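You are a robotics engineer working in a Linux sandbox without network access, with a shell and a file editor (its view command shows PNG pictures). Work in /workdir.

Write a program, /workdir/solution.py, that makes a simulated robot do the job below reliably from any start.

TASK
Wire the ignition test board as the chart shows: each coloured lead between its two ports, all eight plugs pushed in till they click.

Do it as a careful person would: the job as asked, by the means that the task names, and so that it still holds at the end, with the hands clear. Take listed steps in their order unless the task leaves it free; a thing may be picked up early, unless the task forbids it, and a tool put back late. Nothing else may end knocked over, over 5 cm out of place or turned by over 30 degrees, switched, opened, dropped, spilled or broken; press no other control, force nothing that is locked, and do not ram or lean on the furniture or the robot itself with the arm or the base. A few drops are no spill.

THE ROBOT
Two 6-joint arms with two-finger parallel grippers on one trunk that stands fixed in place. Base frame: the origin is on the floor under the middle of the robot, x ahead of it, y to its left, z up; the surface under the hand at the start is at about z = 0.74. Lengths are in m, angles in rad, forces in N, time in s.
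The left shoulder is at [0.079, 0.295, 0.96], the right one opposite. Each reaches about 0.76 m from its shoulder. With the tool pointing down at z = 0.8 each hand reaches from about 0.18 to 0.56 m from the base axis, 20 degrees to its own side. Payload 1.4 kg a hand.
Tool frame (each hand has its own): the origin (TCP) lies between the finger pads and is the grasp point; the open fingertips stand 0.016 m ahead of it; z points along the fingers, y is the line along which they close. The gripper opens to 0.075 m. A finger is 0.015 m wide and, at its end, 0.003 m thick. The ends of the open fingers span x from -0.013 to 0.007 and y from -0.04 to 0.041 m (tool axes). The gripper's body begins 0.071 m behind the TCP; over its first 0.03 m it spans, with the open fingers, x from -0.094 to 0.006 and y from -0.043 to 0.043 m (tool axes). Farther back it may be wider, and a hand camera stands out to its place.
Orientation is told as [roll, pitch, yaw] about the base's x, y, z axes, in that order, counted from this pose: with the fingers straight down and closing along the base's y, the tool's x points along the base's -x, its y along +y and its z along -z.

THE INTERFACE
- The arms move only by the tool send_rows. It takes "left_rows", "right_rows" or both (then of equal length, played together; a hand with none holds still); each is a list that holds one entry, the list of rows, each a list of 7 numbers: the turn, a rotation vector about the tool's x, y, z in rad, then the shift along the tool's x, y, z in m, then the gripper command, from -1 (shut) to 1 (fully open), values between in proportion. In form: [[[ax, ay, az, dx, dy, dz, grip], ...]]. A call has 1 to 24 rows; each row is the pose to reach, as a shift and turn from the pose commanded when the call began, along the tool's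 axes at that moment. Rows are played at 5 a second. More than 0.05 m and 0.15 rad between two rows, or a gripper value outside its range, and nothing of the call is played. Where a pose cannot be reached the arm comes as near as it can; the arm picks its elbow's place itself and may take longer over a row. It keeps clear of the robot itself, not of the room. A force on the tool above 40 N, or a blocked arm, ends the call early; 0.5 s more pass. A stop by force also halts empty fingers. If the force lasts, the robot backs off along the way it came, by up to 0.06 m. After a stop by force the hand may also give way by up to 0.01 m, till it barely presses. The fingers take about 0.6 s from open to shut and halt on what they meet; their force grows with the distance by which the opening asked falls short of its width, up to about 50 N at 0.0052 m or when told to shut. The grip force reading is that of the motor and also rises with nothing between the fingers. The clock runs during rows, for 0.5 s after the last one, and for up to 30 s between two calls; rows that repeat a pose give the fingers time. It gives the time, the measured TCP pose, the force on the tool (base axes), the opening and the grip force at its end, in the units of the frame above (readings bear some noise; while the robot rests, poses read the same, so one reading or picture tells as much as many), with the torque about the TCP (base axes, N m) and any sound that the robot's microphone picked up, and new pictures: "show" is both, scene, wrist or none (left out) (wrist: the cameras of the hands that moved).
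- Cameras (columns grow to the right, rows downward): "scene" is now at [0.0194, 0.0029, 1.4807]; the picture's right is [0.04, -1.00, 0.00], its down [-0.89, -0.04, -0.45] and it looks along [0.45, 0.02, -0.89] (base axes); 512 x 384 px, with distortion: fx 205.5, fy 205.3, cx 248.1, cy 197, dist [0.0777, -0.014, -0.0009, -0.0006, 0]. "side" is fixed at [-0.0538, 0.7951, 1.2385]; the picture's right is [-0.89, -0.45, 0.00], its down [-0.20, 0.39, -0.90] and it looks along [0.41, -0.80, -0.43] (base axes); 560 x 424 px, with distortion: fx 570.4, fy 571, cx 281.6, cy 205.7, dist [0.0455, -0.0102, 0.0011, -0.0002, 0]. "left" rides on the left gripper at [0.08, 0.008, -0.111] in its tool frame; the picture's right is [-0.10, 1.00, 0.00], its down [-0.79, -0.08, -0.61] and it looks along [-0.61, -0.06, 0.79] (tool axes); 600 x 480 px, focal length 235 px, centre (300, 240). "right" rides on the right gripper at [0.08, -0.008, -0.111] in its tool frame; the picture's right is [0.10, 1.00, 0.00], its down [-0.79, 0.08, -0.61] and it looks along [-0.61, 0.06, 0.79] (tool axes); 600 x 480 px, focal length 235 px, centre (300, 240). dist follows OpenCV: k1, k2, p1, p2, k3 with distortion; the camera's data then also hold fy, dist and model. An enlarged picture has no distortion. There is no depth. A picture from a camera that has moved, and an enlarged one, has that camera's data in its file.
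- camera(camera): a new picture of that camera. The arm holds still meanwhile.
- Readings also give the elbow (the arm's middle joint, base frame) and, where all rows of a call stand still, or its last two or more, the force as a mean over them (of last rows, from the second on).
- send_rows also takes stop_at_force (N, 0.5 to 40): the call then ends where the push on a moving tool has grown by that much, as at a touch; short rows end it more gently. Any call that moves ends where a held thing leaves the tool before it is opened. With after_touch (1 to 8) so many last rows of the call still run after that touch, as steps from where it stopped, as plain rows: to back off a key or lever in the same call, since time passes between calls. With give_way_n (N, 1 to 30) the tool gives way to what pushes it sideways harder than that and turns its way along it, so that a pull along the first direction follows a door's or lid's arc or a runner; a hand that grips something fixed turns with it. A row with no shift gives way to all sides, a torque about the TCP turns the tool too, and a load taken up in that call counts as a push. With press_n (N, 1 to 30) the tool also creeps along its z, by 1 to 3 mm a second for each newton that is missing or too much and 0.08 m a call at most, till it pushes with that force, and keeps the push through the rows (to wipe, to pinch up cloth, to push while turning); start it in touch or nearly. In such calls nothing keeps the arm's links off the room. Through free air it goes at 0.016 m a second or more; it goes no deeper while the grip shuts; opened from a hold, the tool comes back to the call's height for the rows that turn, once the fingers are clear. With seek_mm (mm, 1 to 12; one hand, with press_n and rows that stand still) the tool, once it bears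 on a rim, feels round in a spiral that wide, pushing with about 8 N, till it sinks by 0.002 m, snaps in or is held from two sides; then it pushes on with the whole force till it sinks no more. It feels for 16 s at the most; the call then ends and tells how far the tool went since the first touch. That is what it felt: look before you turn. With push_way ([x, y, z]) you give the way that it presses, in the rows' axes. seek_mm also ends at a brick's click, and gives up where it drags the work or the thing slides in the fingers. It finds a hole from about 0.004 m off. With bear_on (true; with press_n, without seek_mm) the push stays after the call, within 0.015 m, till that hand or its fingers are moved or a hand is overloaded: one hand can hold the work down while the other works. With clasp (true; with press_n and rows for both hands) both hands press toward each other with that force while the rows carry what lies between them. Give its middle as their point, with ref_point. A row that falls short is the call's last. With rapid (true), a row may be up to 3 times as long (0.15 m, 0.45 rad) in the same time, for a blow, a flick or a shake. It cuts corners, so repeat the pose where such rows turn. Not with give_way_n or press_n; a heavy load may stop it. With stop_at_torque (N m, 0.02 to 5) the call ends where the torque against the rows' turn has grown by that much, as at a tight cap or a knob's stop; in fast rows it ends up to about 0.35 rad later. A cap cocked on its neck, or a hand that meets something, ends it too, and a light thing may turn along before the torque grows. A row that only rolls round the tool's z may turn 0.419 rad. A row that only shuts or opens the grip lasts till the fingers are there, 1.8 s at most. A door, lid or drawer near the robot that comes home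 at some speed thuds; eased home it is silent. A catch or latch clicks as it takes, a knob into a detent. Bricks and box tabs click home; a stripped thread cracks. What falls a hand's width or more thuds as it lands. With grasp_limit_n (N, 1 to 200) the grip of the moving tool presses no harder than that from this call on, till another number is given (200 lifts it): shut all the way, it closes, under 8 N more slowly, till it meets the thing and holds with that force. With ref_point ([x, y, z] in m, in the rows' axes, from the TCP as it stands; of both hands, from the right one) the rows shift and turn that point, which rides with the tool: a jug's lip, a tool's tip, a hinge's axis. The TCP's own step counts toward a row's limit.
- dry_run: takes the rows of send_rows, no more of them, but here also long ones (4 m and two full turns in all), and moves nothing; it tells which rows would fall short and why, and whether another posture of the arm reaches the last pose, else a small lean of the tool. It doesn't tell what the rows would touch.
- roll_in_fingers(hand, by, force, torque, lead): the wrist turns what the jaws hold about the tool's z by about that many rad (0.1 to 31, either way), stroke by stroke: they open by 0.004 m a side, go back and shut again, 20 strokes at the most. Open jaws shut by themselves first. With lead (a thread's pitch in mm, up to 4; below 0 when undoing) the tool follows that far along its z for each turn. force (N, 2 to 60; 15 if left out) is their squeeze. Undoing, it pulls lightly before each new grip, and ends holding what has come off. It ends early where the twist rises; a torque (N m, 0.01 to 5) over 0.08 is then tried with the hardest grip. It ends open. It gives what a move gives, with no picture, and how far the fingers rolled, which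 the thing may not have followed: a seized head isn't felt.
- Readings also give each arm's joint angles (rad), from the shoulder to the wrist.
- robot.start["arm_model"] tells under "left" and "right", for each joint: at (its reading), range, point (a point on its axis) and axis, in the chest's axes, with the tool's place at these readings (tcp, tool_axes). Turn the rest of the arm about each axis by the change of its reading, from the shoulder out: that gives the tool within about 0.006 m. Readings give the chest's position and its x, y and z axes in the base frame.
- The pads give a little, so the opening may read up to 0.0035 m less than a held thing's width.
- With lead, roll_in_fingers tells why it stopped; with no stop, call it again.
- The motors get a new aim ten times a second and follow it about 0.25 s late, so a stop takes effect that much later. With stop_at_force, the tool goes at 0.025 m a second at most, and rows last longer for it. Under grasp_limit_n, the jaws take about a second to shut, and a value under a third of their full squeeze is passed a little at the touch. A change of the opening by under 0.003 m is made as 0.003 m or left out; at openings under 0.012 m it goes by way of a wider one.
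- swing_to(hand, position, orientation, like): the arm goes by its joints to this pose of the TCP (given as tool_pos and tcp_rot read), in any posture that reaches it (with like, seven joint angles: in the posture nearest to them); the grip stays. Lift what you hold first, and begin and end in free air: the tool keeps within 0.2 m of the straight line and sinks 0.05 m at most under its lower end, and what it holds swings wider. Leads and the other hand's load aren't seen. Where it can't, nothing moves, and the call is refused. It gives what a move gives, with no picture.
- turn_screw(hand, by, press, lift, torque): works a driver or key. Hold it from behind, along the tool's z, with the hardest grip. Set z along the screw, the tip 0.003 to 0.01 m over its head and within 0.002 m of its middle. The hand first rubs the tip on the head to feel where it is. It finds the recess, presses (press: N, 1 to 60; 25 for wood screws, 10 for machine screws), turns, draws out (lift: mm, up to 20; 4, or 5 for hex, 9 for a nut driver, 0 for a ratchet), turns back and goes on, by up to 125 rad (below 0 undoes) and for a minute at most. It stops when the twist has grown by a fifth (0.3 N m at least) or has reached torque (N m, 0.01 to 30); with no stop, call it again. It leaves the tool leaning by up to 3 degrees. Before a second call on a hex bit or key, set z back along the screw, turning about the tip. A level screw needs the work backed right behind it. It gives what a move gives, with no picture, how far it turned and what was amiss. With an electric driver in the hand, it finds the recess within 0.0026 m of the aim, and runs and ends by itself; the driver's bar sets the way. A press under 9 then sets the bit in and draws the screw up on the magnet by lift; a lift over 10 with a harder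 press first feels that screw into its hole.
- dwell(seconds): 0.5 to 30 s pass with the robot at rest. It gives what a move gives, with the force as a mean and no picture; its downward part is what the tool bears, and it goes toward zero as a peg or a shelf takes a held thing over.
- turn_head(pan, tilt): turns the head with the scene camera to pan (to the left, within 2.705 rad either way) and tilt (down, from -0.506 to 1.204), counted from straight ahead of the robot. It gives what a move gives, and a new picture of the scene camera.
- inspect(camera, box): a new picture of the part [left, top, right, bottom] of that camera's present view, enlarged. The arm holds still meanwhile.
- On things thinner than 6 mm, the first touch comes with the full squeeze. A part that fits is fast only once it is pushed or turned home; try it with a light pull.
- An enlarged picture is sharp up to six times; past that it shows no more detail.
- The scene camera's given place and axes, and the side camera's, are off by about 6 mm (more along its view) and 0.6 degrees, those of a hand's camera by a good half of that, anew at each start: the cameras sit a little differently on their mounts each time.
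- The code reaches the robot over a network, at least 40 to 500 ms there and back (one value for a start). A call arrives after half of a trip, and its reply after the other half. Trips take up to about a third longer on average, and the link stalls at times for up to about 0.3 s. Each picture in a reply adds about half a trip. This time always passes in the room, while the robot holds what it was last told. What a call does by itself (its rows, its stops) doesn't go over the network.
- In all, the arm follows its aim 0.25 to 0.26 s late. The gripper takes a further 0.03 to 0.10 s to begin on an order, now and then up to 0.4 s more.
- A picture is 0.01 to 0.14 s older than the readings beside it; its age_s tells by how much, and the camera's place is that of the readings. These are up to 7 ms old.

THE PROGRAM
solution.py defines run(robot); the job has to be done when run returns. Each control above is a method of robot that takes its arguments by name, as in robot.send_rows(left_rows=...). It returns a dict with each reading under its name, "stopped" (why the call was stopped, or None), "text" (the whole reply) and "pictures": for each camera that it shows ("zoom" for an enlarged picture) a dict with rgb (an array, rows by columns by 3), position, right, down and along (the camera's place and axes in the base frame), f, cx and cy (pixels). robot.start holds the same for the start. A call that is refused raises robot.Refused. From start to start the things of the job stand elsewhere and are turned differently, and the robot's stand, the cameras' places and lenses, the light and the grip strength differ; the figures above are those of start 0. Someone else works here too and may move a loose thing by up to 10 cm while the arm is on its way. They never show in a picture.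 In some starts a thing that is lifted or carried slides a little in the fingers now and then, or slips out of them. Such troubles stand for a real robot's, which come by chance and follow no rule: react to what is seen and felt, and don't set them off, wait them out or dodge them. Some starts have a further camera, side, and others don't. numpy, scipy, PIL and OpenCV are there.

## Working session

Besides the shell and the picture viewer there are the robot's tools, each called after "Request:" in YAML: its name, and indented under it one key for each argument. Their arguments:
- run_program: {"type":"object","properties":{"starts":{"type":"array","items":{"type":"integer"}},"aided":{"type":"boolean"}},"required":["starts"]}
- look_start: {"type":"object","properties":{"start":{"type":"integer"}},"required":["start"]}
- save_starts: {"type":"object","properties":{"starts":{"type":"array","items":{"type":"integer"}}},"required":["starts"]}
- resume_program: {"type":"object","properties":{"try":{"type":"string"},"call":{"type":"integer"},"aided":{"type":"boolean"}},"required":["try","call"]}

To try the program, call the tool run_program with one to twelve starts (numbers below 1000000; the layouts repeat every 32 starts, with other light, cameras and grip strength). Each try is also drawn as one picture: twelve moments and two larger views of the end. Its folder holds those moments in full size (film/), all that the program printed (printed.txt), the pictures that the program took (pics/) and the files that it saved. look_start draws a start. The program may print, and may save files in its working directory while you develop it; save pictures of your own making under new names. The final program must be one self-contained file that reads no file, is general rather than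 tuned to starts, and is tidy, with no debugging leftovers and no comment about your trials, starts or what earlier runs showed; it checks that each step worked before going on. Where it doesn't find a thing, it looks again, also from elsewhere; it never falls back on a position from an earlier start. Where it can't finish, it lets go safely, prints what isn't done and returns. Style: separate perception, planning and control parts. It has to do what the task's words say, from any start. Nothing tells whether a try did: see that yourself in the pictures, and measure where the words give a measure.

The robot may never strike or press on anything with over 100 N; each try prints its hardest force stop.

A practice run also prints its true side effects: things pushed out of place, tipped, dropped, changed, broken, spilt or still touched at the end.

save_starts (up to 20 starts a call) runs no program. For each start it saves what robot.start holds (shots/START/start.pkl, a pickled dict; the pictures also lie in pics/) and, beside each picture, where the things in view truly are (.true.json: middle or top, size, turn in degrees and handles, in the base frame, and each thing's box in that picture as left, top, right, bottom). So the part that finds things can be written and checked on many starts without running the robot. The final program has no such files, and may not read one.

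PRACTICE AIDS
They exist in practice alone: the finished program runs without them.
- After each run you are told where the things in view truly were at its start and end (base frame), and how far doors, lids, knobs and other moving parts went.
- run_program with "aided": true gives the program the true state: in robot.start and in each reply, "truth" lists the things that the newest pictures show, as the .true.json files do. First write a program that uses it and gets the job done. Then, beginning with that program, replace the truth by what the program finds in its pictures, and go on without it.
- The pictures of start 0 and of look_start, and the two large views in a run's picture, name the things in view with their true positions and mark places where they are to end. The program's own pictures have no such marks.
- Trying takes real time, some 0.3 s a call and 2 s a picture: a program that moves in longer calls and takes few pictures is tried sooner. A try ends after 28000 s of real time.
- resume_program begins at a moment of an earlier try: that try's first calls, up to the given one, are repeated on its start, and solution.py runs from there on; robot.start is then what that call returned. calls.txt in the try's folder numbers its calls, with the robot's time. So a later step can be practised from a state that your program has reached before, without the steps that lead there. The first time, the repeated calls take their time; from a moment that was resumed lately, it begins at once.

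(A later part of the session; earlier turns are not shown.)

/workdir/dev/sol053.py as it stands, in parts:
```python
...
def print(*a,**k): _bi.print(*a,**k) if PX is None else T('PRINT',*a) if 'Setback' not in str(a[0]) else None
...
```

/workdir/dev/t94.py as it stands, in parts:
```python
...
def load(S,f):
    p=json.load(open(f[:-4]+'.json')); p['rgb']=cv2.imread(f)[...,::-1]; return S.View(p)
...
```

View /workdir/dev/out.png

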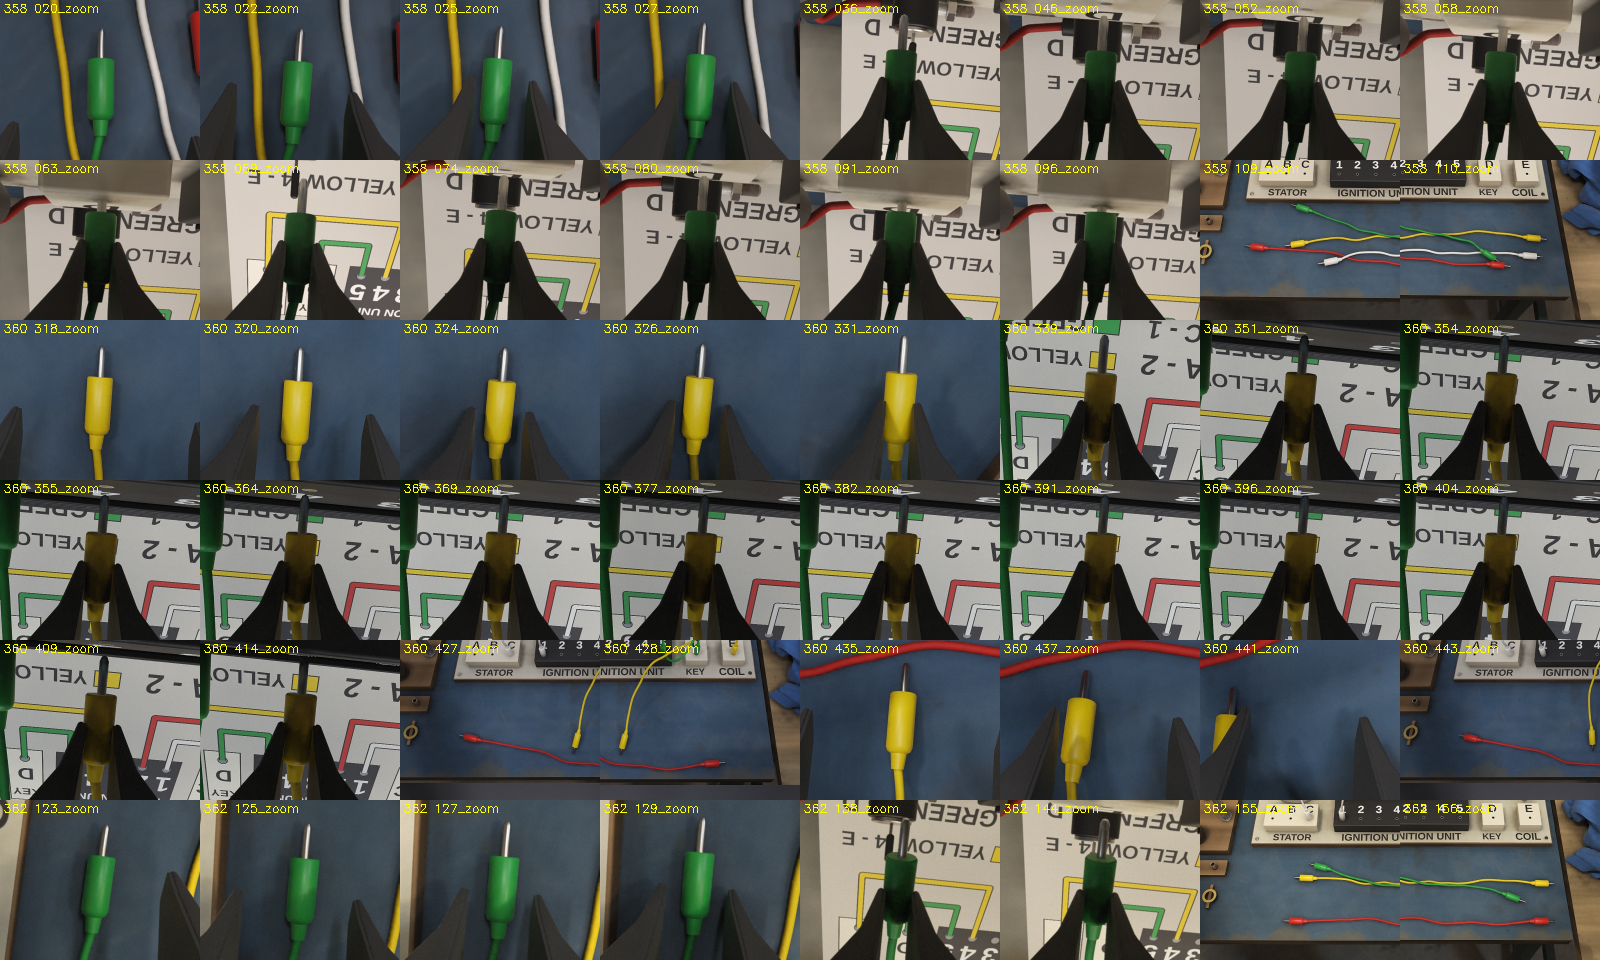

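Request:
run_program:
  starts: [366,367,368,369,370,371,372,373,374,375,376,383]
  aided: false

```text
start 366: the program ran to its end; ended at 509 s after 373 calls; force stops 0; side effects: none; picture: runs/056_start366/film.png
truly, at the start (base frame, m): red lead middle [0.37, 0.076, 0.742]; red bullet plug middle [0.385, 0.274, 0.746], turned 0.0 degrees; red bullet plug middle [0.354, -0.123, 0.746], turned 174.0 degrees; white lead middle [0.39, -0.054, 0.744]; white bullet plug middle [0.414, 0.103, 0.746], turned 162.0 degrees; white bullet plug middle [0.387, -0.213, 0.746], turned 3.0 degrees; yellow lead middle [0.405, 0.006, 0.743]; yellow bullet plug middle [0.37, 0.201, 0.746], turned -179.0 degrees; yellow bullet plug middle [0.424, -0.192, 0.746], turned 8.0 degrees; green lead middle [0.458, 0.005, 0.742]; green bullet plug middle [0.458, 0.164, 0.746], turned 1.0 degrees; green bullet plug middle [0.458, -0.154, 0.746], turned 7.0 degrees; thrust washer middle [0.382, 0.35, 0.748], turned 90.0 degrees; case dowel middle [0.44, 0.35, 0.754], turned 90.0 degrees; thrust washer middle [0.382, 0.4, 0.748], turned 90.0 degrees; case dowel middle [0.44, 0.4, 0.754], turned 90.0 degrees
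truly, at the end (base frame, m): red lead middle [0.545, 0.139, 0.885]; red bullet plug middle [0.533, 0.238, 0.786], turned -177.0 degrees; red bullet plug middle [0.533, 0.053, 0.786], turned -76.0 degrees; white lead middle [0.556, 0.105, 0.842]; white bullet plug middle [0.533, 0.162, 0.786], turned -157.0 degrees; white bullet plug middle [0.533, 0.091, 0.786], turned -79.0 degrees; yellow lead middle [0.547, -0.108, 0.883]; yellow bullet plug middle [0.533, -0.023, 0.786], turned -102.0 degrees; yellow bullet plug middle [0.533, -0.207, 0.786], turned 3.0 degrees; green lead middle [0.543, -0.084, 0.873]; green bullet plug middle [0.533, -0.061, 0.786], turned -96.0 degrees; green bullet plug middle [0.533, -0.13, 0.786], turned 12.0 degrees; thrust washer middle [0.382, 0.4, 0.748], turned 90.0 degrees; shift drum middle [0.5, 0.395, 0.791], turned 90.0 degrees; thrust washer middle [0.382, 0.35, 0.748], turned 90.0 degrees; case dowel middle [0.44, 0.35, 0.754], turned 90.0 degrees
All eight plugs have clicked into their ports.

start 367: the program ran to its end; ended at 531 s after 432 calls; force stops 0; side effects: none; picture: runs/056_start367/film.png
truly, at the start (base frame, m): red lead middle [0.304, 0.034, 0.743]; red bullet plug middle [0.346, 0.227, 0.746], turned -7.0 degrees; red bullet plug middle [0.295, -0.16, 0.746], turned -172.0 degrees; white lead middle [0.317, -0.05, 0.744]; white bullet plug middle [0.314, 0.109, 0.746], turned 11.0 degrees; white bullet plug middle [0.319, -0.209, 0.746], turned 178.0 degrees; yellow lead middle [0.311, -0.011, 0.742]; yellow bullet plug middle [0.293, 0.183, 0.746], turned 170.0 degrees; yellow bullet plug middle [0.354, -0.202, 0.746], turned -176.0 degrees; green lead middle [0.396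, -0.003, 0.742]; green bullet plug middle [0.39, 0.156, 0.746], turned 3.0 degrees; green bullet plug middle [0.402, -0.162, 0.746], turned 14.0 degrees; thrust washer middle [0.332, 0.3, 0.748], turned 90.0 degrees; case dowel middle [0.39, 0.3, 0.754], turned 90.0 degrees; countershaft middle [0.5, 0.295, 0.795], turned 90.0 degrees; blue work t-shirt middle [0.468, -0.457, 0.783], its own corners (two of the hem, then the upper outer ends) [[0.585, -0.491, 0.742], [0.515, -0.35, 0.742], [0.464, -0.379, 0.749], [0.493, -0.499, 0.741]], the middle of its top edge [0.401, -0.353, 0.745], 12% lying open
truly, at the end (base frame, m): red lead middle [0.488, 0.091, 0.886]; red bullet plug middle [0.483, 0.188, 0.786], turned 158.0 degrees; red bullet plug middle [0.483, 0.003, 0.786], turned -90.0 degrees; white lead middle [0.499, 0.061, 0.87]; white bullet plug middle [0.483, 0.112, 0.786], turned 146.0 degrees; white bullet plug middle [0.483, 0.041, 0.786], turned -37.0 degrees; yellow lead middle [0.512, -0.155, 0.876]; yellow bullet plug middle [0.483, -0.073, 0.786], turned -104.0 degrees; yellow bullet plug middle [0.483, -0.257, 0.786], turned 2.0 degrees; green lead middle [0.489, -0.14, 0.875]; green bullet plug middle [0.483, -0.111, 0.786], turned -112.0 degrees; green bullet plug middle [0.483, -0.18, 0.786], turned 9.0 degrees; blue work t-shirt middle [0.468, -0.457, 0.783], its own corners (two of the hem, then the upper outer ends) [[0.585, -0.491, 0.742], [0.515, -0.35, 0.742], [0.464, -0.379, 0.749], [0.493, -0.499, 0.741]], the middle of its top edge [0.401, -0.353, 0.745], 12% lying open; shift drum middle [0.45, 0.345, 0.791], turned 90.0 degrees; purple marked gear middle [0.32, 0.56, 0.748], turned 90.0 degrees; thrust washer middle [0.332, 0.35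, 0.748], turned 90.0 degrees
All eight plugs have clicked into their ports.

start 368: the program ran to its end; ended at 532 s after 375 calls; force stops 0; side effects: none; picture: runs/056_start368/film.png
truly, at the start (base frame, m): red lead middle [0.306, 0.036, 0.742]; red bullet plug middle [0.297, 0.235, 0.746], turned 11.0 degrees; red bullet plug middle [0.315, -0.163, 0.746], turned -178.0 degrees; white lead middle [0.336, 0.093, 0.742]; white bullet plug middle [0.336, 0.252, 0.746], turned 178.0 degrees; white bullet plug middle [0.336, -0.066, 0.746], turned 7.0 degrees; yellow lead middle [0.374, 0.092, 0.742]; yellow bullet plug middle [0.375, 0.291, 0.746], turned 177.0 degrees; yellow bullet plug middle [0.373, -0.107, 0.746], turned 161.0 degrees; green lead middle [0.407, 0.031, 0.742]; green bullet plug middle [0.405, 0.19, 0.746], turned 2.0 degrees; green bullet plug middle [0.41, -0.128, 0.746], turned 12.0 degrees; countershaft middle [0.5, 0.395, 0.795], turned 90.0 degrees; case dowel middle [0.39, 0.4, 0.754], turned 90.0 degrees; thrust washer middle [0.332, 0.4, 0.748], turned 90.0 degrees; shift drum middle [0.45, 0.445, 0.791], turned 90.0 degrees
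truly, at the end (base frame, m): red lead middle [0.49, 0.193, 0.886]; red bullet plug middle [0.483, 0.288, 0.786], turned 179.0 degrees; red bullet plug middle [0.483, 0.103, 0.786], turned -77.0 degrees; white lead middle [0.488, 0.172, 0.875]; white bullet plug middle [0.483, 0.212, 0.786], turned 176.0 degrees; white bullet plug middle [0.483, 0.141, 0.786], turned -27.0 degrees; yellow lead middle [0.495, -0.057, 0.884]; yellow bullet plug middle [0.483, 0.027, 0.786], turned -91.0 degrees; yellow bullet plug middle [0.483, -0.157, 0.786], turned 7.0 degrees; green lead middle [0.489, -0.041, 0.875]; green bullet plug middle [0.483, -0.011, 0.786], turned -101.0 degrees; green bullet plug middle [0.483, -0.08, 0.786], turned 29.0 degrees; shift drum middle [0.45, 0.445, 0.791], turned 90.0 degrees; case dowel middle [0.39, 0.45, 0.754], turned 90.0 degrees; thrust washer middle [0.332, 0.45, 0.748], turned 90.0 degrees; case dowel middle [0.39, 0.4, 0.754], turned 90.0 degrees
All eight plugs have clicked into their ports.

start 369: the program ran to its end; ended at 475 s after 332 calls; force stops 0; side effects: none; picture: runs/056_start369/film.png
truly, at the start (base frame, m): red lead middle [0.305, -0.007, 0.742]; red bullet plug middle [0.317, 0.192, 0.746], turned 5.0 degrees; red bullet plug middle [0.293, -0.206, 0.746], turned 176.0 degrees; white lead middle [0.324, -0.032, 0.742]; white bullet plug middle [0.325, 0.127, 0.746], turned 178.0 degrees; white bullet plug middle [0.324, -0.191, 0.746], turned 6.0 degrees; yellow lead middle [0.357, -0.007, 0.742]; yellow bullet plug middle [0.351, 0.192, 0.746], turned 180.0 degrees; yellow bullet plug middle [0.363, -0.206, 0.746], turned 163.0 degrees; green lead middle [0.401, -0.062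, 0.742]; green bullet plug middle [0.403, 0.097, 0.746], turned 1.0 degrees; green bullet plug middle [0.4, -0.221, 0.746], turned 11.0 degrees; thrust washer middle [0.332, 0.3, 0.748], turned 90.0 degrees; case dowel middle [0.39, 0.3, 0.754], turned 90.0 degrees; countershaft middle [0.5, 0.295, 0.795], turned 90.0 degrees; shift drum middle [0.45, 0.345, 0.791], turned 90.0 degrees
truly, at the end (base frame, m): red lead middle [0.496, 0.092, 0.885]; red bullet plug middle [0.483, 0.188, 0.786], turned 168.0 degrees; red bullet plug middle [0.483, 0.003, 0.786], turned -78.0 degrees; white lead middle [0.492, 0.067, 0.873]; white bullet plug middle [0.483, 0.112, 0.786], turned -170.0 degrees; white bullet plug middle [0.483, 0.041, 0.786], turned -44.0 degrees; yellow lead middle [0.507, -0.162, 0.881]; yellow bullet plug middle [0.483, -0.073, 0.786], turned -146.0 degrees; yellow bullet plug middle [0.483, -0.257, 0.786], turned 1.0 degrees; green lead middle [0.488, -0.141, 0.875]; green bullet plug middle [0.483, -0.111, 0.786], turned -104.0 degrees; green bullet plug middle [0.483, -0.18, 0.786], turned 4.0 degrees; blue work t-shirt middle [0.468, -0.457, 0.783], its own corners (two of the hem, then the upper outer ends) [[0.585, -0.491, 0.742], [0.515, -0.35, 0.742], [0.464, -0.379, 0.749], [0.493, -0.499, 0.741]], the middle of its top edge [0.401, -0.353, 0.745], 12% lying open; shift drum middle [0.45, 0.345, 0.791], turned 90.0 degrees; case dowel middle [0.39, 0.35, 0.754], turned 90.0 degrees; thrust washer middle [0.332, 0.35, 0.748], turned 90.0 degrees
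All eight plugs have clicked into their ports.

start 370: the program ran to its end; ended at 968 s after 625 calls; force stops 0; side effects: none; picture: runs/056_start370/film.png
truly, at the start (base frame, m): red lead middle [0.304, 0.023, 0.742]; red bullet plug middle [0.304, 0.222, 0.746], turned 8.0 degrees; red bullet plug middle [0.303, -0.176, 0.746], turned 179.0 degrees; white lead middle [0.34, 0.01, 0.742]; white bullet plug middle [0.341, 0.169, 0.746], turned 178.0 degrees; white bullet plug middle [0.34, -0.149, 0.746], turned 7.0 degrees; yellow lead middle [0.371, 0.054, 0.742]; yellow bullet plug middle [0.373, 0.253, 0.746], turned 177.0 degrees; yellow bullet plug middle [0.369, -0.145, 0.746], turned 160.0 degrees; green lead middle [0.414, -0.035, 0.742]; green bullet plug middle [0.411, 0.124, 0.746], turned 2.0 degrees; green bullet plug middle [0.418, -0.194, 0.746], turned 13.0 degrees; thrust washer middle [0.332, 0.35, 0.748], turned 90.0 degrees; blue work t-shirt middle [0.468, -0.407, 0.783], its own corners (two of the hem, then the upper outer ends) [[0.585, -0.441, 0.742], [0.515, -0.3, 0.742], [0.464, -0.329, 0.749], [0.493, -0.449, 0.741]], the middle of its top edge [0.401, -0.303, 0.745], 12% lying open; case dowel middle [0.39, 0.35, 0.754], turned 90.0 degrees; countershaft middle [0.5, 0.345, 0.795], turned 90.0 degrees
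truly, at the end (base frame, m): red lead middle [0.488, 0.138, 0.885]; red bullet plug middle [0.483, 0.238, 0.786], turned -157.0 degrees; red bullet plug middle [0.483, 0.053, 0.786], turned -125.0 degrees; white lead middle [0.489, 0.121, 0.874]; white bullet plug middle [0.483, 0.162, 0.786], turned 178.0 degrees; white bullet plug middle [0.483, 0.091, 0.786], turned -48.0 degrees; yellow lead middle [0.504, -0.105, 0.88]; yellow bullet plug middle [0.483, -0.023, 0.786], turned -102.0 degrees; yellow bullet plug middle [0.483, -0.207, 0.786], turned 22.0 degrees; green lead middle [0.489, -0.087, 0.874]; green bullet plug middle [0.483, -0.061, 0.786], turned 149.0 degrees; green bullet plug middle [0.483, -0.13, 0.786], turned 23.0 degrees; shift drum middle [0.45, 0.395, 0.791], turned 90.0 degrees; blue work t-shirt middle [0.468, -0.407, 0.783], its own corners (two of the hem, then the upper outer ends) [[0.585, -0.441, 0.742], [0.515, -0.3, 0.742], [0.464, -0.329, 0.749], [0.493, -0.449, 0.741]], the middle of its top edge [0.401, -0.303, 0.745], 12% lying open; case dowel middle [0.39, 0.4, 0.754], turned 90.0 degrees; thrust washer middle [0.332, 0.4, 0.748], turned 90.0 degrees
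Setback: the plug is not to be seen in the hand
All eight plugs have clicked into their ports.

start 371: the program ran to its end; ended at 612 s after 458 calls; force stops 2, the hardest at 40 N; side effects: none; picture: runs/056_start371/film.png
truly, at the start (base frame, m): red lead middle [0.341, 0.004, 0.742]; red bullet plug middle [0.34, 0.203, 0.746], turned 8.0 degrees; red bullet plug middle [0.34, -0.195, 0.746], turned 179.0 degrees; white lead middle [0.373, 0.14, 0.742]; white bullet plug middle [0.349, 0.297, 0.746], turned -173.0 degrees; white bullet plug middle [0.398, -0.018, 0.746], turned 16.0 degrees; yellow lead middle [0.413, 0.005, 0.742]; yellow bullet plug middle [0.412, 0.204, 0.746], turned 178.0 degrees; yellow bullet plug middle [0.414, -0.194, 0.746], turned 162.0 degrees; green lead middle [0.448, -0.007, 0.742]; green bullet plug middle [0.447, 0.152, 0.746], turned 2.0 degrees; green bullet plug middle [0.449, -0.166, 0.746], turned 12.0 degrees; purple marked gear middle [0.37, 0.61, 0.748], turned 90.0 degrees; thrust washer middle [0.382, 0.4, 0.748], turned 90.0 degrees; case dowel middle [0.44, 0.4, 0.754], turned 90.0 degrees; shift drum middle [0.5, 0.395, 0.791], turned 90.0 degrees
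truly, at the end (base frame, m): red lead middle [0.548, 0.138, 0.884]; red bullet plug middle [0.533, 0.238, 0.786], turned 180.0 degrees; red bullet plug middle [0.533, 0.053, 0.786], turned -78.0 degrees; white lead middle [0.543, 0.12, 0.874]; white bullet plug middle [0.533, 0.162, 0.786], turned 176.0 degrees; white bullet plug middle [0.533, 0.091, 0.786], turned -39.0 degrees; yellow lead middle [0.548, -0.106, 0.883]; yellow bullet plug middle [0.533, -0.023, 0.786], turned -103.0 degrees; yellow bullet plug middle [0.533, -0.207, 0.786], turned 6.0 degrees; green lead middle [0.542, -0.094, 0.875]; green bullet plug middle [0.533, -0.061, 0.786], turned -149.0 degrees; green bullet plug middle [0.533, -0.13, 0.786], turned 5.0 degrees; shift drum middle [0.5, 0.395, 0.791], turned 90.0 degrees; blue work t-shirt middle [0.518, -0.407, 0.783], its own corners (two of the hem, then the upper outer ends) [[0.635, -0.441, 0.742], [0.565, -0.3, 0.742], [0.514, -0.329, 0.749], [0.543, -0.449, 0.741]], the middle of its top edge [0.451, -0.303, 0.745], 12% lying open; thrust washer middle [0.382, 0.4, 0.748], turned 90.0 degrees; case dowel middle [0.44, 0.4, 0.754], turned 90.0 degrees
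All eight plugs have clicked into their ports.

start 372: the program ran to its end; ended at 463 s after 405 calls; force stops 0; side effects: none; picture: runs/056_start372/film.png
truly, at the start (base frame, m): red lead middle [0.359, 0.101, 0.742]; red bullet plug middle [0.363, 0.3, 0.746], turned 7.0 degrees; red bullet plug middle [0.354, -0.098, 0.746], turned 178.0 degrees; white lead middle [0.385, 0.065, 0.742]; white bullet plug middle [0.388, 0.224, 0.746], turned 177.0 degrees; white bullet plug middle [0.383, -0.094, 0.746], turned 6.0 degrees; yellow lead middle [0.429, 0.107, 0.742]; yellow bullet plug middle [0.439, 0.306, 0.746], turned 175.0 degrees; yellow bullet plug middle [0.42, -0.091, 0.746], turned 157.0 degrees; green lead middle [0.448, -0.016, 0.742]; green bullet plug middle [0.436, 0.143, 0.746], turned 5.0 degrees; green bullet plug middle [0.459, -0.174, 0.746], turned 16.0 degrees; thrust washer middle [0.382, 0.4, 0.748], turned 90.0 degrees; case dowel middle [0.44, 0.4, 0.754], turned 90.0 degrees; countershaft middle [0.55, 0.395, 0.795], turned 90.0 degrees; shift drum middle [0.5, 0.445, 0.791], turned 90.0 degrees
truly, at the end (base frame, m): red lead middle [0.547, 0.19, 0.885]; red bullet plug middle [0.533, 0.288, 0.786], turned -177.0 degrees; red bullet plug middle [0.533, 0.103, 0.786], turned -64.0 degrees; white lead middle [0.545, 0.166, 0.872]; white bullet plug middle [0.533, 0.141, 0.786], turned -49.0 degrees; yellow lead middle [0.54, -0.063, 0.886]; yellow bullet plug middle [0.533, 0.027, 0.786], turned 172.0 degrees; yellow bullet plug middle [0.533, -0.157, 0.786], turned 18.0 degrees; green lead middle [0.553, -0.038, 0.87]; green bullet plug middle [0.533, -0.011, 0.786], turned 149.0 degrees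; green bullet plug middle [0.533, -0.08, 0.786], turned 17.0 degrees; thrust washer middle [0.382, 0.45, 0.748], turned 90.0 degrees; shift drum middle [0.5, 0.445, 0.791], turned 90.0 degrees; thrust washer middle [0.382, 0.4, 0.748], turned 90.0 degrees; blue work t-shirt middle [0.518, -0.357, 0.783], its own corners (two of the hem, then the upper outer ends) [[0.635, -0.391, 0.742], [0.565, -0.25, 0.742], [0.514, -0.279, 0.749], [0.543, -0.399, 0.741]], the middle of its top edge [0.451, -0.253, 0.745], 12% lying open; countershaft middle [0.55, 0.395, 0.795], turned 90.0 degrees
All eight plugs have clicked into their ports.

start 373: the program ran to its end; ended at 640 s after 470 calls; force stops 0; side effects: none; picture: runs/056_start373/film.png
truly, at the start (base frame, m): red lead middle [0.256, 0.038, 0.742]; red bullet plug middle [0.251, 0.237, 0.746], turned 10.0 degrees; red bullet plug middle [0.26, -0.16, 0.746], turned -180.0 degrees; white lead middle [0.285, 0.115, 0.742]; white bullet plug middle [0.292, 0.273, 0.746], turned 176.0 degrees; white bullet plug middle [0.278, -0.044, 0.746], turned 5.0 degrees; yellow lead middle [0.323, 0.043, 0.742]; yellow bullet plug middle [0.328, 0.242, 0.746], turned 176.0 degrees; yellow bullet plug middle [0.318, -0.156, 0.746], turned 160.0 degrees; green lead middle [0.361, 0.071, 0.742]; green bullet plug middle [0.362, 0.23, 0.746], turned 1.0 degrees; green bullet plug middle [0.36, -0.088, 0.746], turned 11.0 degrees; countershaft middle [0.45, 0.395, 0.795], turned 90.0 degrees; case dowel middle [0.34, 0.4, 0.754], turned 90.0 degrees; thrust washer middle [0.282, 0.4, 0.748], turned 90.0 degrees; shift drum middle [0.4, 0.445, 0.791], turned 90.0 degrees
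truly, at the end (base frame, m): red lead middle [0.458, 0.19, 0.881]; red bullet plug middle [0.433, 0.288, 0.786], turned 171.0 degrees; red bullet plug middle [0.433, 0.103, 0.786], turned -26.0 degrees; white lead middle [0.444, 0.162, 0.872]; white bullet plug middle [0.433, 0.212, 0.786], turned 138.0 degrees; white bullet plug middle [0.433, 0.141, 0.786], turned -20.0 degrees; yellow lead middle [0.46, -0.054, 0.879]; yellow bullet plug middle [0.433, 0.027, 0.786], turned -135.0 degrees; yellow bullet plug middle [0.433, -0.157, 0.786], turned 42.0 degrees; green lead middle [0.449, -0.036, 0.873]; green bullet plug middle [0.433, -0.011, 0.786], turned -138.0 degrees; green bullet plug middle [0.433, -0.08, 0.786], turned 30.0 degrees; shift drum middle [0.4, 0.445, 0.791], turned 90.0 degrees; countershaft middle [0.45, 0.395, 0.795], turned 90.0 degrees; main shaft middle [0.5, 0.445, 0.803], turned 90.0 degrees; case dowel middle [0.34, 0.4, 0.754], turned 90.0 degrees
All eight plugs have clicked into their ports.

start 374: the program ran to its end; ended at 712 s after 480 calls; force stops 0; side effects: none; picture: runs/056_start374/film.png
truly, at the start (base frame, m): red lead middle [0.298, 0.09, 0.742]; red bullet plug middle [0.299, 0.289, 0.746], turned 8.0 degrees; red bullet plug middle [0.298, -0.109, 0.746], turned 179.0 degrees; white lead middle [0.335, 0.046, 0.742]; white bullet plug middle [0.336, 0.205, 0.746], turned 178.0 degrees; white bullet plug middle [0.335, -0.113, 0.746], turned 7.0 degrees; yellow lead middle [0.378, 0.014, 0.742]; yellow bullet plug middle [0.381, 0.213, 0.746], turned 177.0 degrees; yellow bullet plug middle [0.377, -0.185, 0.746], turned 160.0 degrees; green lead middle [0.41, 0.02, 0.742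]; green bullet plug middle [0.41, 0.179, 0.746], turned 1.0 degrees; green bullet plug middle [0.409, -0.139, 0.746], turned 11.0 degrees; thrust washer middle [0.332, 0.35, 0.748], turned 90.0 degrees; case dowel middle [0.39, 0.35, 0.754], turned 90.0 degrees; countershaft middle [0.5, 0.345, 0.795], turned 90.0 degrees; shift drum middle [0.45, 0.395, 0.791], turned 90.0 degrees
truly, at the end (base frame, m): red lead middle [0.49, 0.142, 0.886]; red bullet plug middle [0.483, 0.238, 0.786], turned -178.0 degrees; red bullet plug middle [0.483, 0.053, 0.786], turned -79.0 degrees; white lead middle [0.488, 0.12, 0.874]; white bullet plug middle [0.483, 0.162, 0.786], turned -180.0 degrees; white bullet plug middle [0.483, 0.091, 0.786], turned -69.0 degrees; yellow lead middle [0.496, -0.115, 0.885]; yellow bullet plug middle [0.483, -0.023, 0.786], turned -162.0 degrees; yellow bullet plug middle [0.483, -0.207, 0.786], turned 2.0 degrees; green lead middle [0.498, -0.087, 0.873]; green bullet plug middle [0.483, -0.061, 0.786], turned -145.0 degrees; green bullet plug middle [0.483, -0.13, 0.786], turned 20.0 degrees; shift drum middle [0.45, 0.395, 0.791], turned 90.0 degrees; blue work t-shirt middle [0.468, -0.407, 0.783], its own corners (two of the hem, then the upper outer ends) [[0.585, -0.441, 0.742], [0.515, -0.3, 0.742], [0.464, -0.329, 0.749], [0.493, -0.449, 0.741]], the middle of its top edge [0.401, -0.303, 0.745], 12% lying open; case dowel middle [0.39, 0.4, 0.754], turned 90.0 degrees; thrust washer middle [0.332, 0.4, 0.748], turned 90.0 degrees
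All eight plugs have clicked into their ports.

start 375: the program ran to its end; ended at 621 s after 452 calls; force stops 0; side effects: none; picture: runs/056_start375/film.png
truly, at the start (base frame, m): red lead middle [0.339, 0.101, 0.742]; red bullet plug middle [0.333, 0.3, 0.746], turned 11.0 degrees; red bullet plug middle [0.345, -0.098, 0.746], turned -179.0 degrees; white lead middle [0.377, 0.153, 0.743]; white bullet plug middle [0.356, 0.311, 0.746], turned -174.0 degrees; white bullet plug middle [0.406, -0.003, 0.746], turned 13.0 degrees; yellow lead middle [0.404, 0.188, 0.744]; yellow bullet plug middle [0.429, 0.384, 0.746], turned -178.0 degrees; yellow bullet plug middle [0.363, -0.007, 0.746], turned -5.0 degrees; green lead middle [0.451, 0.075, 0.742]; green bullet plug middle [0.454, 0.234, 0.746], turned 0.0 degrees; green bullet plug middle [0.449, -0.084, 0.746], turned 11.0 degrees; thrust washer middle [0.382, 0.45, 0.748], turned 90.0 degrees; case dowel middle [0.44, 0.45, 0.754], turned 90.0 degrees; thrust washer middle [0.382, 0.5, 0.748], turned 90.0 degrees; shift drum middle [0.5, 0.495, 0.791], turned 90.0 degrees
truly, at the end (base frame, m): red lead middle [0.549, 0.24, 0.884]; red bullet plug middle [0.533, 0.338, 0.786], turned -179.0 degrees; red bullet plug middle [0.533, 0.153, 0.786], turned -68.0 degrees; white lead middle [0.543, 0.218, 0.873]; white bullet plug middle [0.533, 0.262, 0.786], turned -159.0 degrees; white bullet plug middle [0.533, 0.191, 0.786], turned -73.0 degrees; yellow lead middle [0.565, -0.046, 0.831]; yellow bullet plug middle [0.533, -0.107, 0.786], turned -142.0 degrees; yellow bullet plug middle [0.533, 0.077, 0.786], turned -32.0 degrees; green lead middle [0.543, 0.014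, 0.874]; green bullet plug middle [0.533, 0.039, 0.786], turned -129.0 degrees; green bullet plug middle [0.533, -0.03, 0.786], turned 31.0 degrees; shift drum middle [0.5, 0.495, 0.791], turned 90.0 degrees; thrust washer middle [0.382, 0.45, 0.748], turned 90.0 degrees; thrust washer middle [0.382, 0.5, 0.748], turned 90.0 degrees; case dowel middle [0.44, 0.45, 0.754], turned 90.0 degrees
All eight plugs have clicked into their ports.

start 376: the program ran to its end; ended at 729 s after 438 calls; force stops 0; side effects: none; picture: runs/056_start376/film.png
truly, at the start (base frame, m): red lead middle [0.359, 0.093, 0.742]; red bullet plug middle [0.373, 0.291, 0.746], turned 175.0 degrees; red bullet plug middle [0.344, -0.106, 0.746], turned -4.0 degrees; white lead middle [0.402, 0.132, 0.742]; white bullet plug middle [0.422, 0.29, 0.746], turned 168.0 degrees; white bullet plug middle [0.397, -0.026, 0.746], turned 1.0 degrees; yellow lead middle [0.385, 0.011, 0.744]; yellow bullet plug middle [0.467, 0.191, 0.746], turned 150.0 degrees; yellow bullet plug middle [0.336, -0.18, 0.746], turned -6.0 degrees; green lead middle [0.429, -0.047, 0.742]; green bullet plug middle [0.444, 0.111, 0.746], turned 0.0 degrees; green bullet plug middle [0.415, -0.206, 0.746], turned -3.0 degrees; thrust washer middle [0.382, 0.35, 0.748], turned 90.0 degrees; case dowel middle [0.44, 0.35, 0.754], turned 90.0 degrees; thrust washer middle [0.382, 0.4, 0.748], turned 90.0 degrees; countershaft middle [0.55, 0.345, 0.795], turned 90.0 degrees
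truly, at the end (base frame, m): red lead middle [0.547, 0.139, 0.885]; red bullet plug middle [0.533, 0.238, 0.786], turned -176.0 degrees; red bullet plug middle [0.533, 0.053, 0.786], turned -79.0 degrees; white lead middle [0.542, 0.116, 0.872]; white bullet plug middle [0.533, 0.162, 0.786], turned -158.0 degrees; white bullet plug middle [0.533, 0.091, 0.786], turned -111.0 degrees; yellow lead middle [0.55, -0.107, 0.881]; yellow bullet plug middle [0.533, -0.023, 0.786], turned -57.0 degrees; yellow bullet plug middle [0.533, -0.207, 0.786], turned -23.0 degrees; green lead middle [0.541, -0.094, 0.875]; green bullet plug middle [0.533, -0.061, 0.786], turned -144.0 degrees; green bullet plug middle [0.533, -0.13, 0.786], turned -5.0 degrees; shift drum middle [0.5, 0.395, 0.791], turned 90.0 degrees; thrust washer middle [0.382, 0.4, 0.748], turned 90.0 degrees; case dowel middle [0.44, 0.4, 0.754], turned 90.0 degrees; thrust washer middle [0.382, 0.35, 0.748], turned 90.0 degrees
All eight plugs have clicked into their ports.

start 383: the program ran to its end; ended at 1038 s after 918 calls; force stops 0; side effects: none; picture: runs/056_start383/film.png
truly, at the start (base frame, m): red lead middle [0.283, 0.029, 0.742]; red bullet plug middle [0.291, 0.228, 0.746], turned 6.0 degrees; red bullet plug middle [0.274, -0.169, 0.746], turned 177.0 degrees; white lead middle [0.321, -0.005, 0.742]; white bullet plug middle [0.32, 0.153, 0.746], turned 179.0 degrees; white bullet plug middle [0.322, -0.165, 0.746], turned 8.0 degrees; yellow lead middle [0.379, 0.089, 0.742]; yellow bullet plug middle [0.408, 0.286, 0.746], turned 170.0 degrees; yellow bullet plug middle [0.352, -0.108, 0.746], turned 152.0 degrees; green lead middle [0.406,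 0.035, 0.742]; green bullet plug middle [0.406, 0.194, 0.746], turned 1.0 degrees; green bullet plug middle [0.406, -0.124, 0.746], turned 12.0 degrees; case dowel middle [0.39, 0.4, 0.754], turned 90.0 degrees; thrust washer middle [0.332, 0.4, 0.748], turned 90.0 degrees; countershaft middle [0.5, 0.395, 0.795], turned 90.0 degrees; shift drum middle [0.45, 0.445, 0.791], turned 90.0 degrees
truly, at the end (base frame, m): red lead middle [0.468, 0.237, 0.8]; red bullet plug middle [0.546, 0.359, 0.746], turned -78.0 degrees; red bullet plug middle [0.483, 0.103, 0.786], turned -36.0 degrees; white lead middle [0.495, 0.168, 0.873]; white bullet plug middle [0.483, 0.212, 0.786], turned -177.0 degrees; white bullet plug middle [0.483, 0.141, 0.786], turned -69.0 degrees; yellow lead middle [0.497, -0.055, 0.882]; yellow bullet plug middle [0.483, 0.027, 0.786], turned -65.0 degrees; yellow bullet plug middle [0.483, -0.157, 0.786], turned 1.0 degrees; green lead middle [0.487, -0.042, 0.876]; green bullet plug middle [0.483, -0.011, 0.786], turned -124.0 degrees; green bullet plug middle [0.483, -0.08, 0.786], turned 29.0 degrees; shift drum middle [0.45, 0.445, 0.791], turned 90.0 degrees; case dowel middle [0.39, 0.45, 0.754], turned 90.0 degrees; thrust washer middle [0.332, 0.45, 0.748], turned 90.0 degrees; countershaft middle [0.5, 0.395, 0.795], turned 90.0 degrees
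Setback: the plug did not click
Setback: the plug sits badly in the hand
Setback: no loose plug was seen within reach
Setback: no loose plug was seen within reach
Setback: no loose plug was seen within reach
Setback: no loose plug was seen within reach
Not done: red plug in port A
```

```bash
cd /workdir; cat > dev/segs.py <<'E'
import glob,json,sys
for a in sys.argv[1:]:
    fs=sorted(glob.glob('/workdir/runs/'+a.replace('.','_start')+'/pics/*.json'),key=lambda p:int(p.split('/')[-1].split('_')[0]))
    seg=[];out=[]
    for f in fs:
        j=json.load(open(f)); n=f.split('/')[-1][:-5]
        if j['position'][2]>1.3:
            if seg: out.append(seg); seg=[]
        else: seg.append((n,j['position']))
    print(a)
    for g in out: print('  ',g[0][0],g[-1][0],len(g),[round(v,2) for v in g[0][1]],[round(v,2) for v in g[-1][1]])
E
cat > dev/sheet3.py <<'E'
import glob,cv2,sys,numpy as np
# sheet3.py RUN cols w  a b kind n  [a b kind n ...]
run,cols,w=sys.argv[1].replace('.','_start'),int(sys.argv[2]),int(sys.argv[3]); A=sys.argv[4:]; ims=[]
num=lambda p:int(p.split('/')[-1].split('_')[0])
for a,b,kind,n in zip(A[::4],A[1::4],A[2::4],A[3::4]):
    fs=[f for f in sorted(glob.glob(f'/workdir/runs/{run}/pics/*_{kind}.png'),key=num) if int(a)<=num(f)<=int(b)]
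    for k in np.unique(np.linspace(0,len(fs)-1,int(n)).round().astype(int)):
        i=cv2.resize(cv2.imread(fs[k]),(w,int(w*.8)),interpolation=cv2.INTER_AREA); cv2.putText(i,fs[k].split('/')[-1][:-4],(3,12),0,.4,(0,255,255),1); ims.append(i)
while len(ims)%cols: ims.append(ims[0]*0)
cv2.imwrite('/workdir/dev/out.png',np.vstack([np.hstack(ims[k:k+cols]) for k in range(0,len(ims),cols)]))
E
python3 dev/segs.py 056.383
```

```text
056.383
   000_left 000_left 1 [0.26, 0.21, 1.07] [0.26, 0.21, 1.07]
   000_right 009_zoom 5 [0.19, -0.06, 1.1] [0.21, -0.51, 1.03]
   018_left 061_left 19 [0.33, 0.14, 0.95] [0.33, 0.21, 0.81]
   070_left 109_left 19 [0.27, 0.06, 0.95] [0.33, 0.14, 0.81]
   118_right 191_right 37 [0.39, -0.13, 0.95] [0.34, -0.11, 0.78]
   200_left 261_zoom 32 [0.35, 0.17, 0.93] [0.34, 0.05, 0.79]
   269_right 286_right 9 [0.3, -0.01, 0.86] [0.34, -0.01, 0.83]
   295_left 369_zoom 39 [0.29, 0.23, 0.94] [0.33, 0.3, 0.82]
   377_left 475_zoom 54 [0.3, 0.3, 0.86] [0.33, 0.3, 0.83]
   483_left 534_zoom 26 [0.3, 0.3, 0.86] [0.33, 0.3, 0.84]
   541_left 668_left 71 [0.3, 0.3, 0.86] [0.34, 0.3, 0.88]
   677_left 708_left 15 [0.3, 0.3, 0.86] [0.34, 0.3, 0.88]
   716_right 751_right 18 [0.36, -0.11, 0.95] [0.34, -0.16, 0.79]
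   758_left 773_left 8 [0.34, 0.18, 0.91] [0.32, 0.2, 0.89]
   781_right 811_right 16 [0.31, 0.12, 0.95] [0.35, -0.03, 0.8]
   818_left 938_zoom 68 [0.28, 0.11, 0.95] [0.34, 0.14, 0.79]
   945_left 959_left 8 [0.29, 0.1, 0.86] [0.33, 0.1, 0.84]
```

View /workdir/runs/056_start383/film.png

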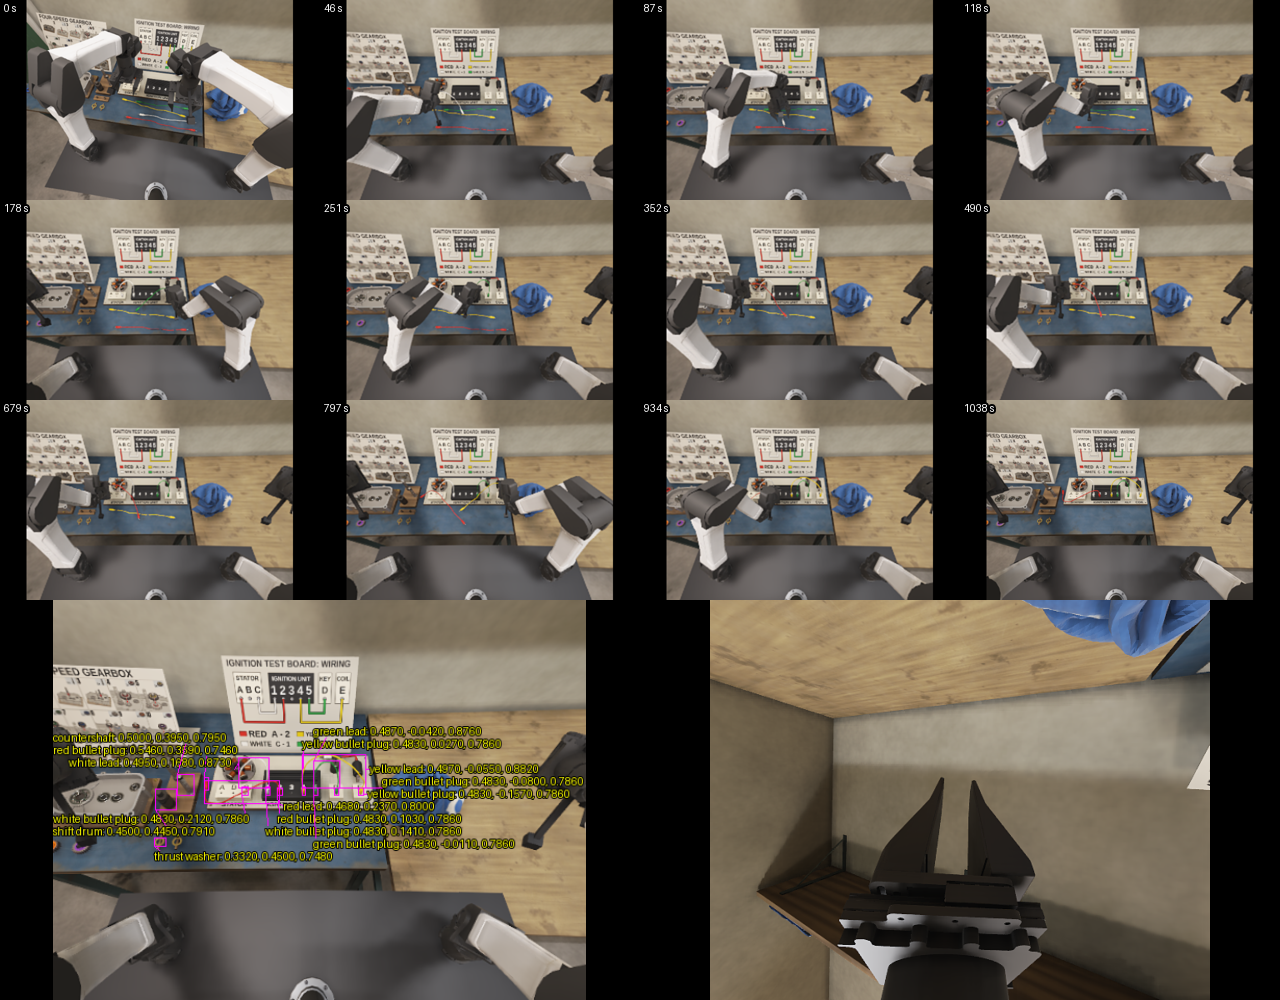

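```bash
cd /workdir; python3 dev/sheet3.py 056.383 8 200 295 369 zoom 16 377 475 zoom 8 541 668 zoom 8 677 716 zoom 8; python3 - <<'E'
import json,glob
num=lambda p:int(p.split('/')[-1].split('_')[0])
print([ (num(f),[round(v*1000) for v in json.load(open(f))['position']]) for f in sorted(glob.glob('/workdir/runs/056_start383/pics/*_left.json'),key=num) if 310<num(f)<372])
E
```

```text
[(313, [340, 296, 835]), (315, [332, 298, 830]), (317, [333, 298, 828]), (319, [332, 299, 829]), (321, [331, 300, 827]), (324, [331, 298, 823]), (326, [334, 298, 823]), (329, [330, 296, 827]), (332, [329, 296, 828]), (334, [327, 298, 827]), (338, [330, 298, 823]), (340, [331, 298, 821]), (343, [326, 299, 826]), (346, [329, 299, 826]), (348, [329, 298, 824]), (351, [332, 297, 819]), (353, [331, 298, 820]), (357, [329, 298, 814]), (363, [329, 299, 815]), (368, [329, 300, 816])]
```

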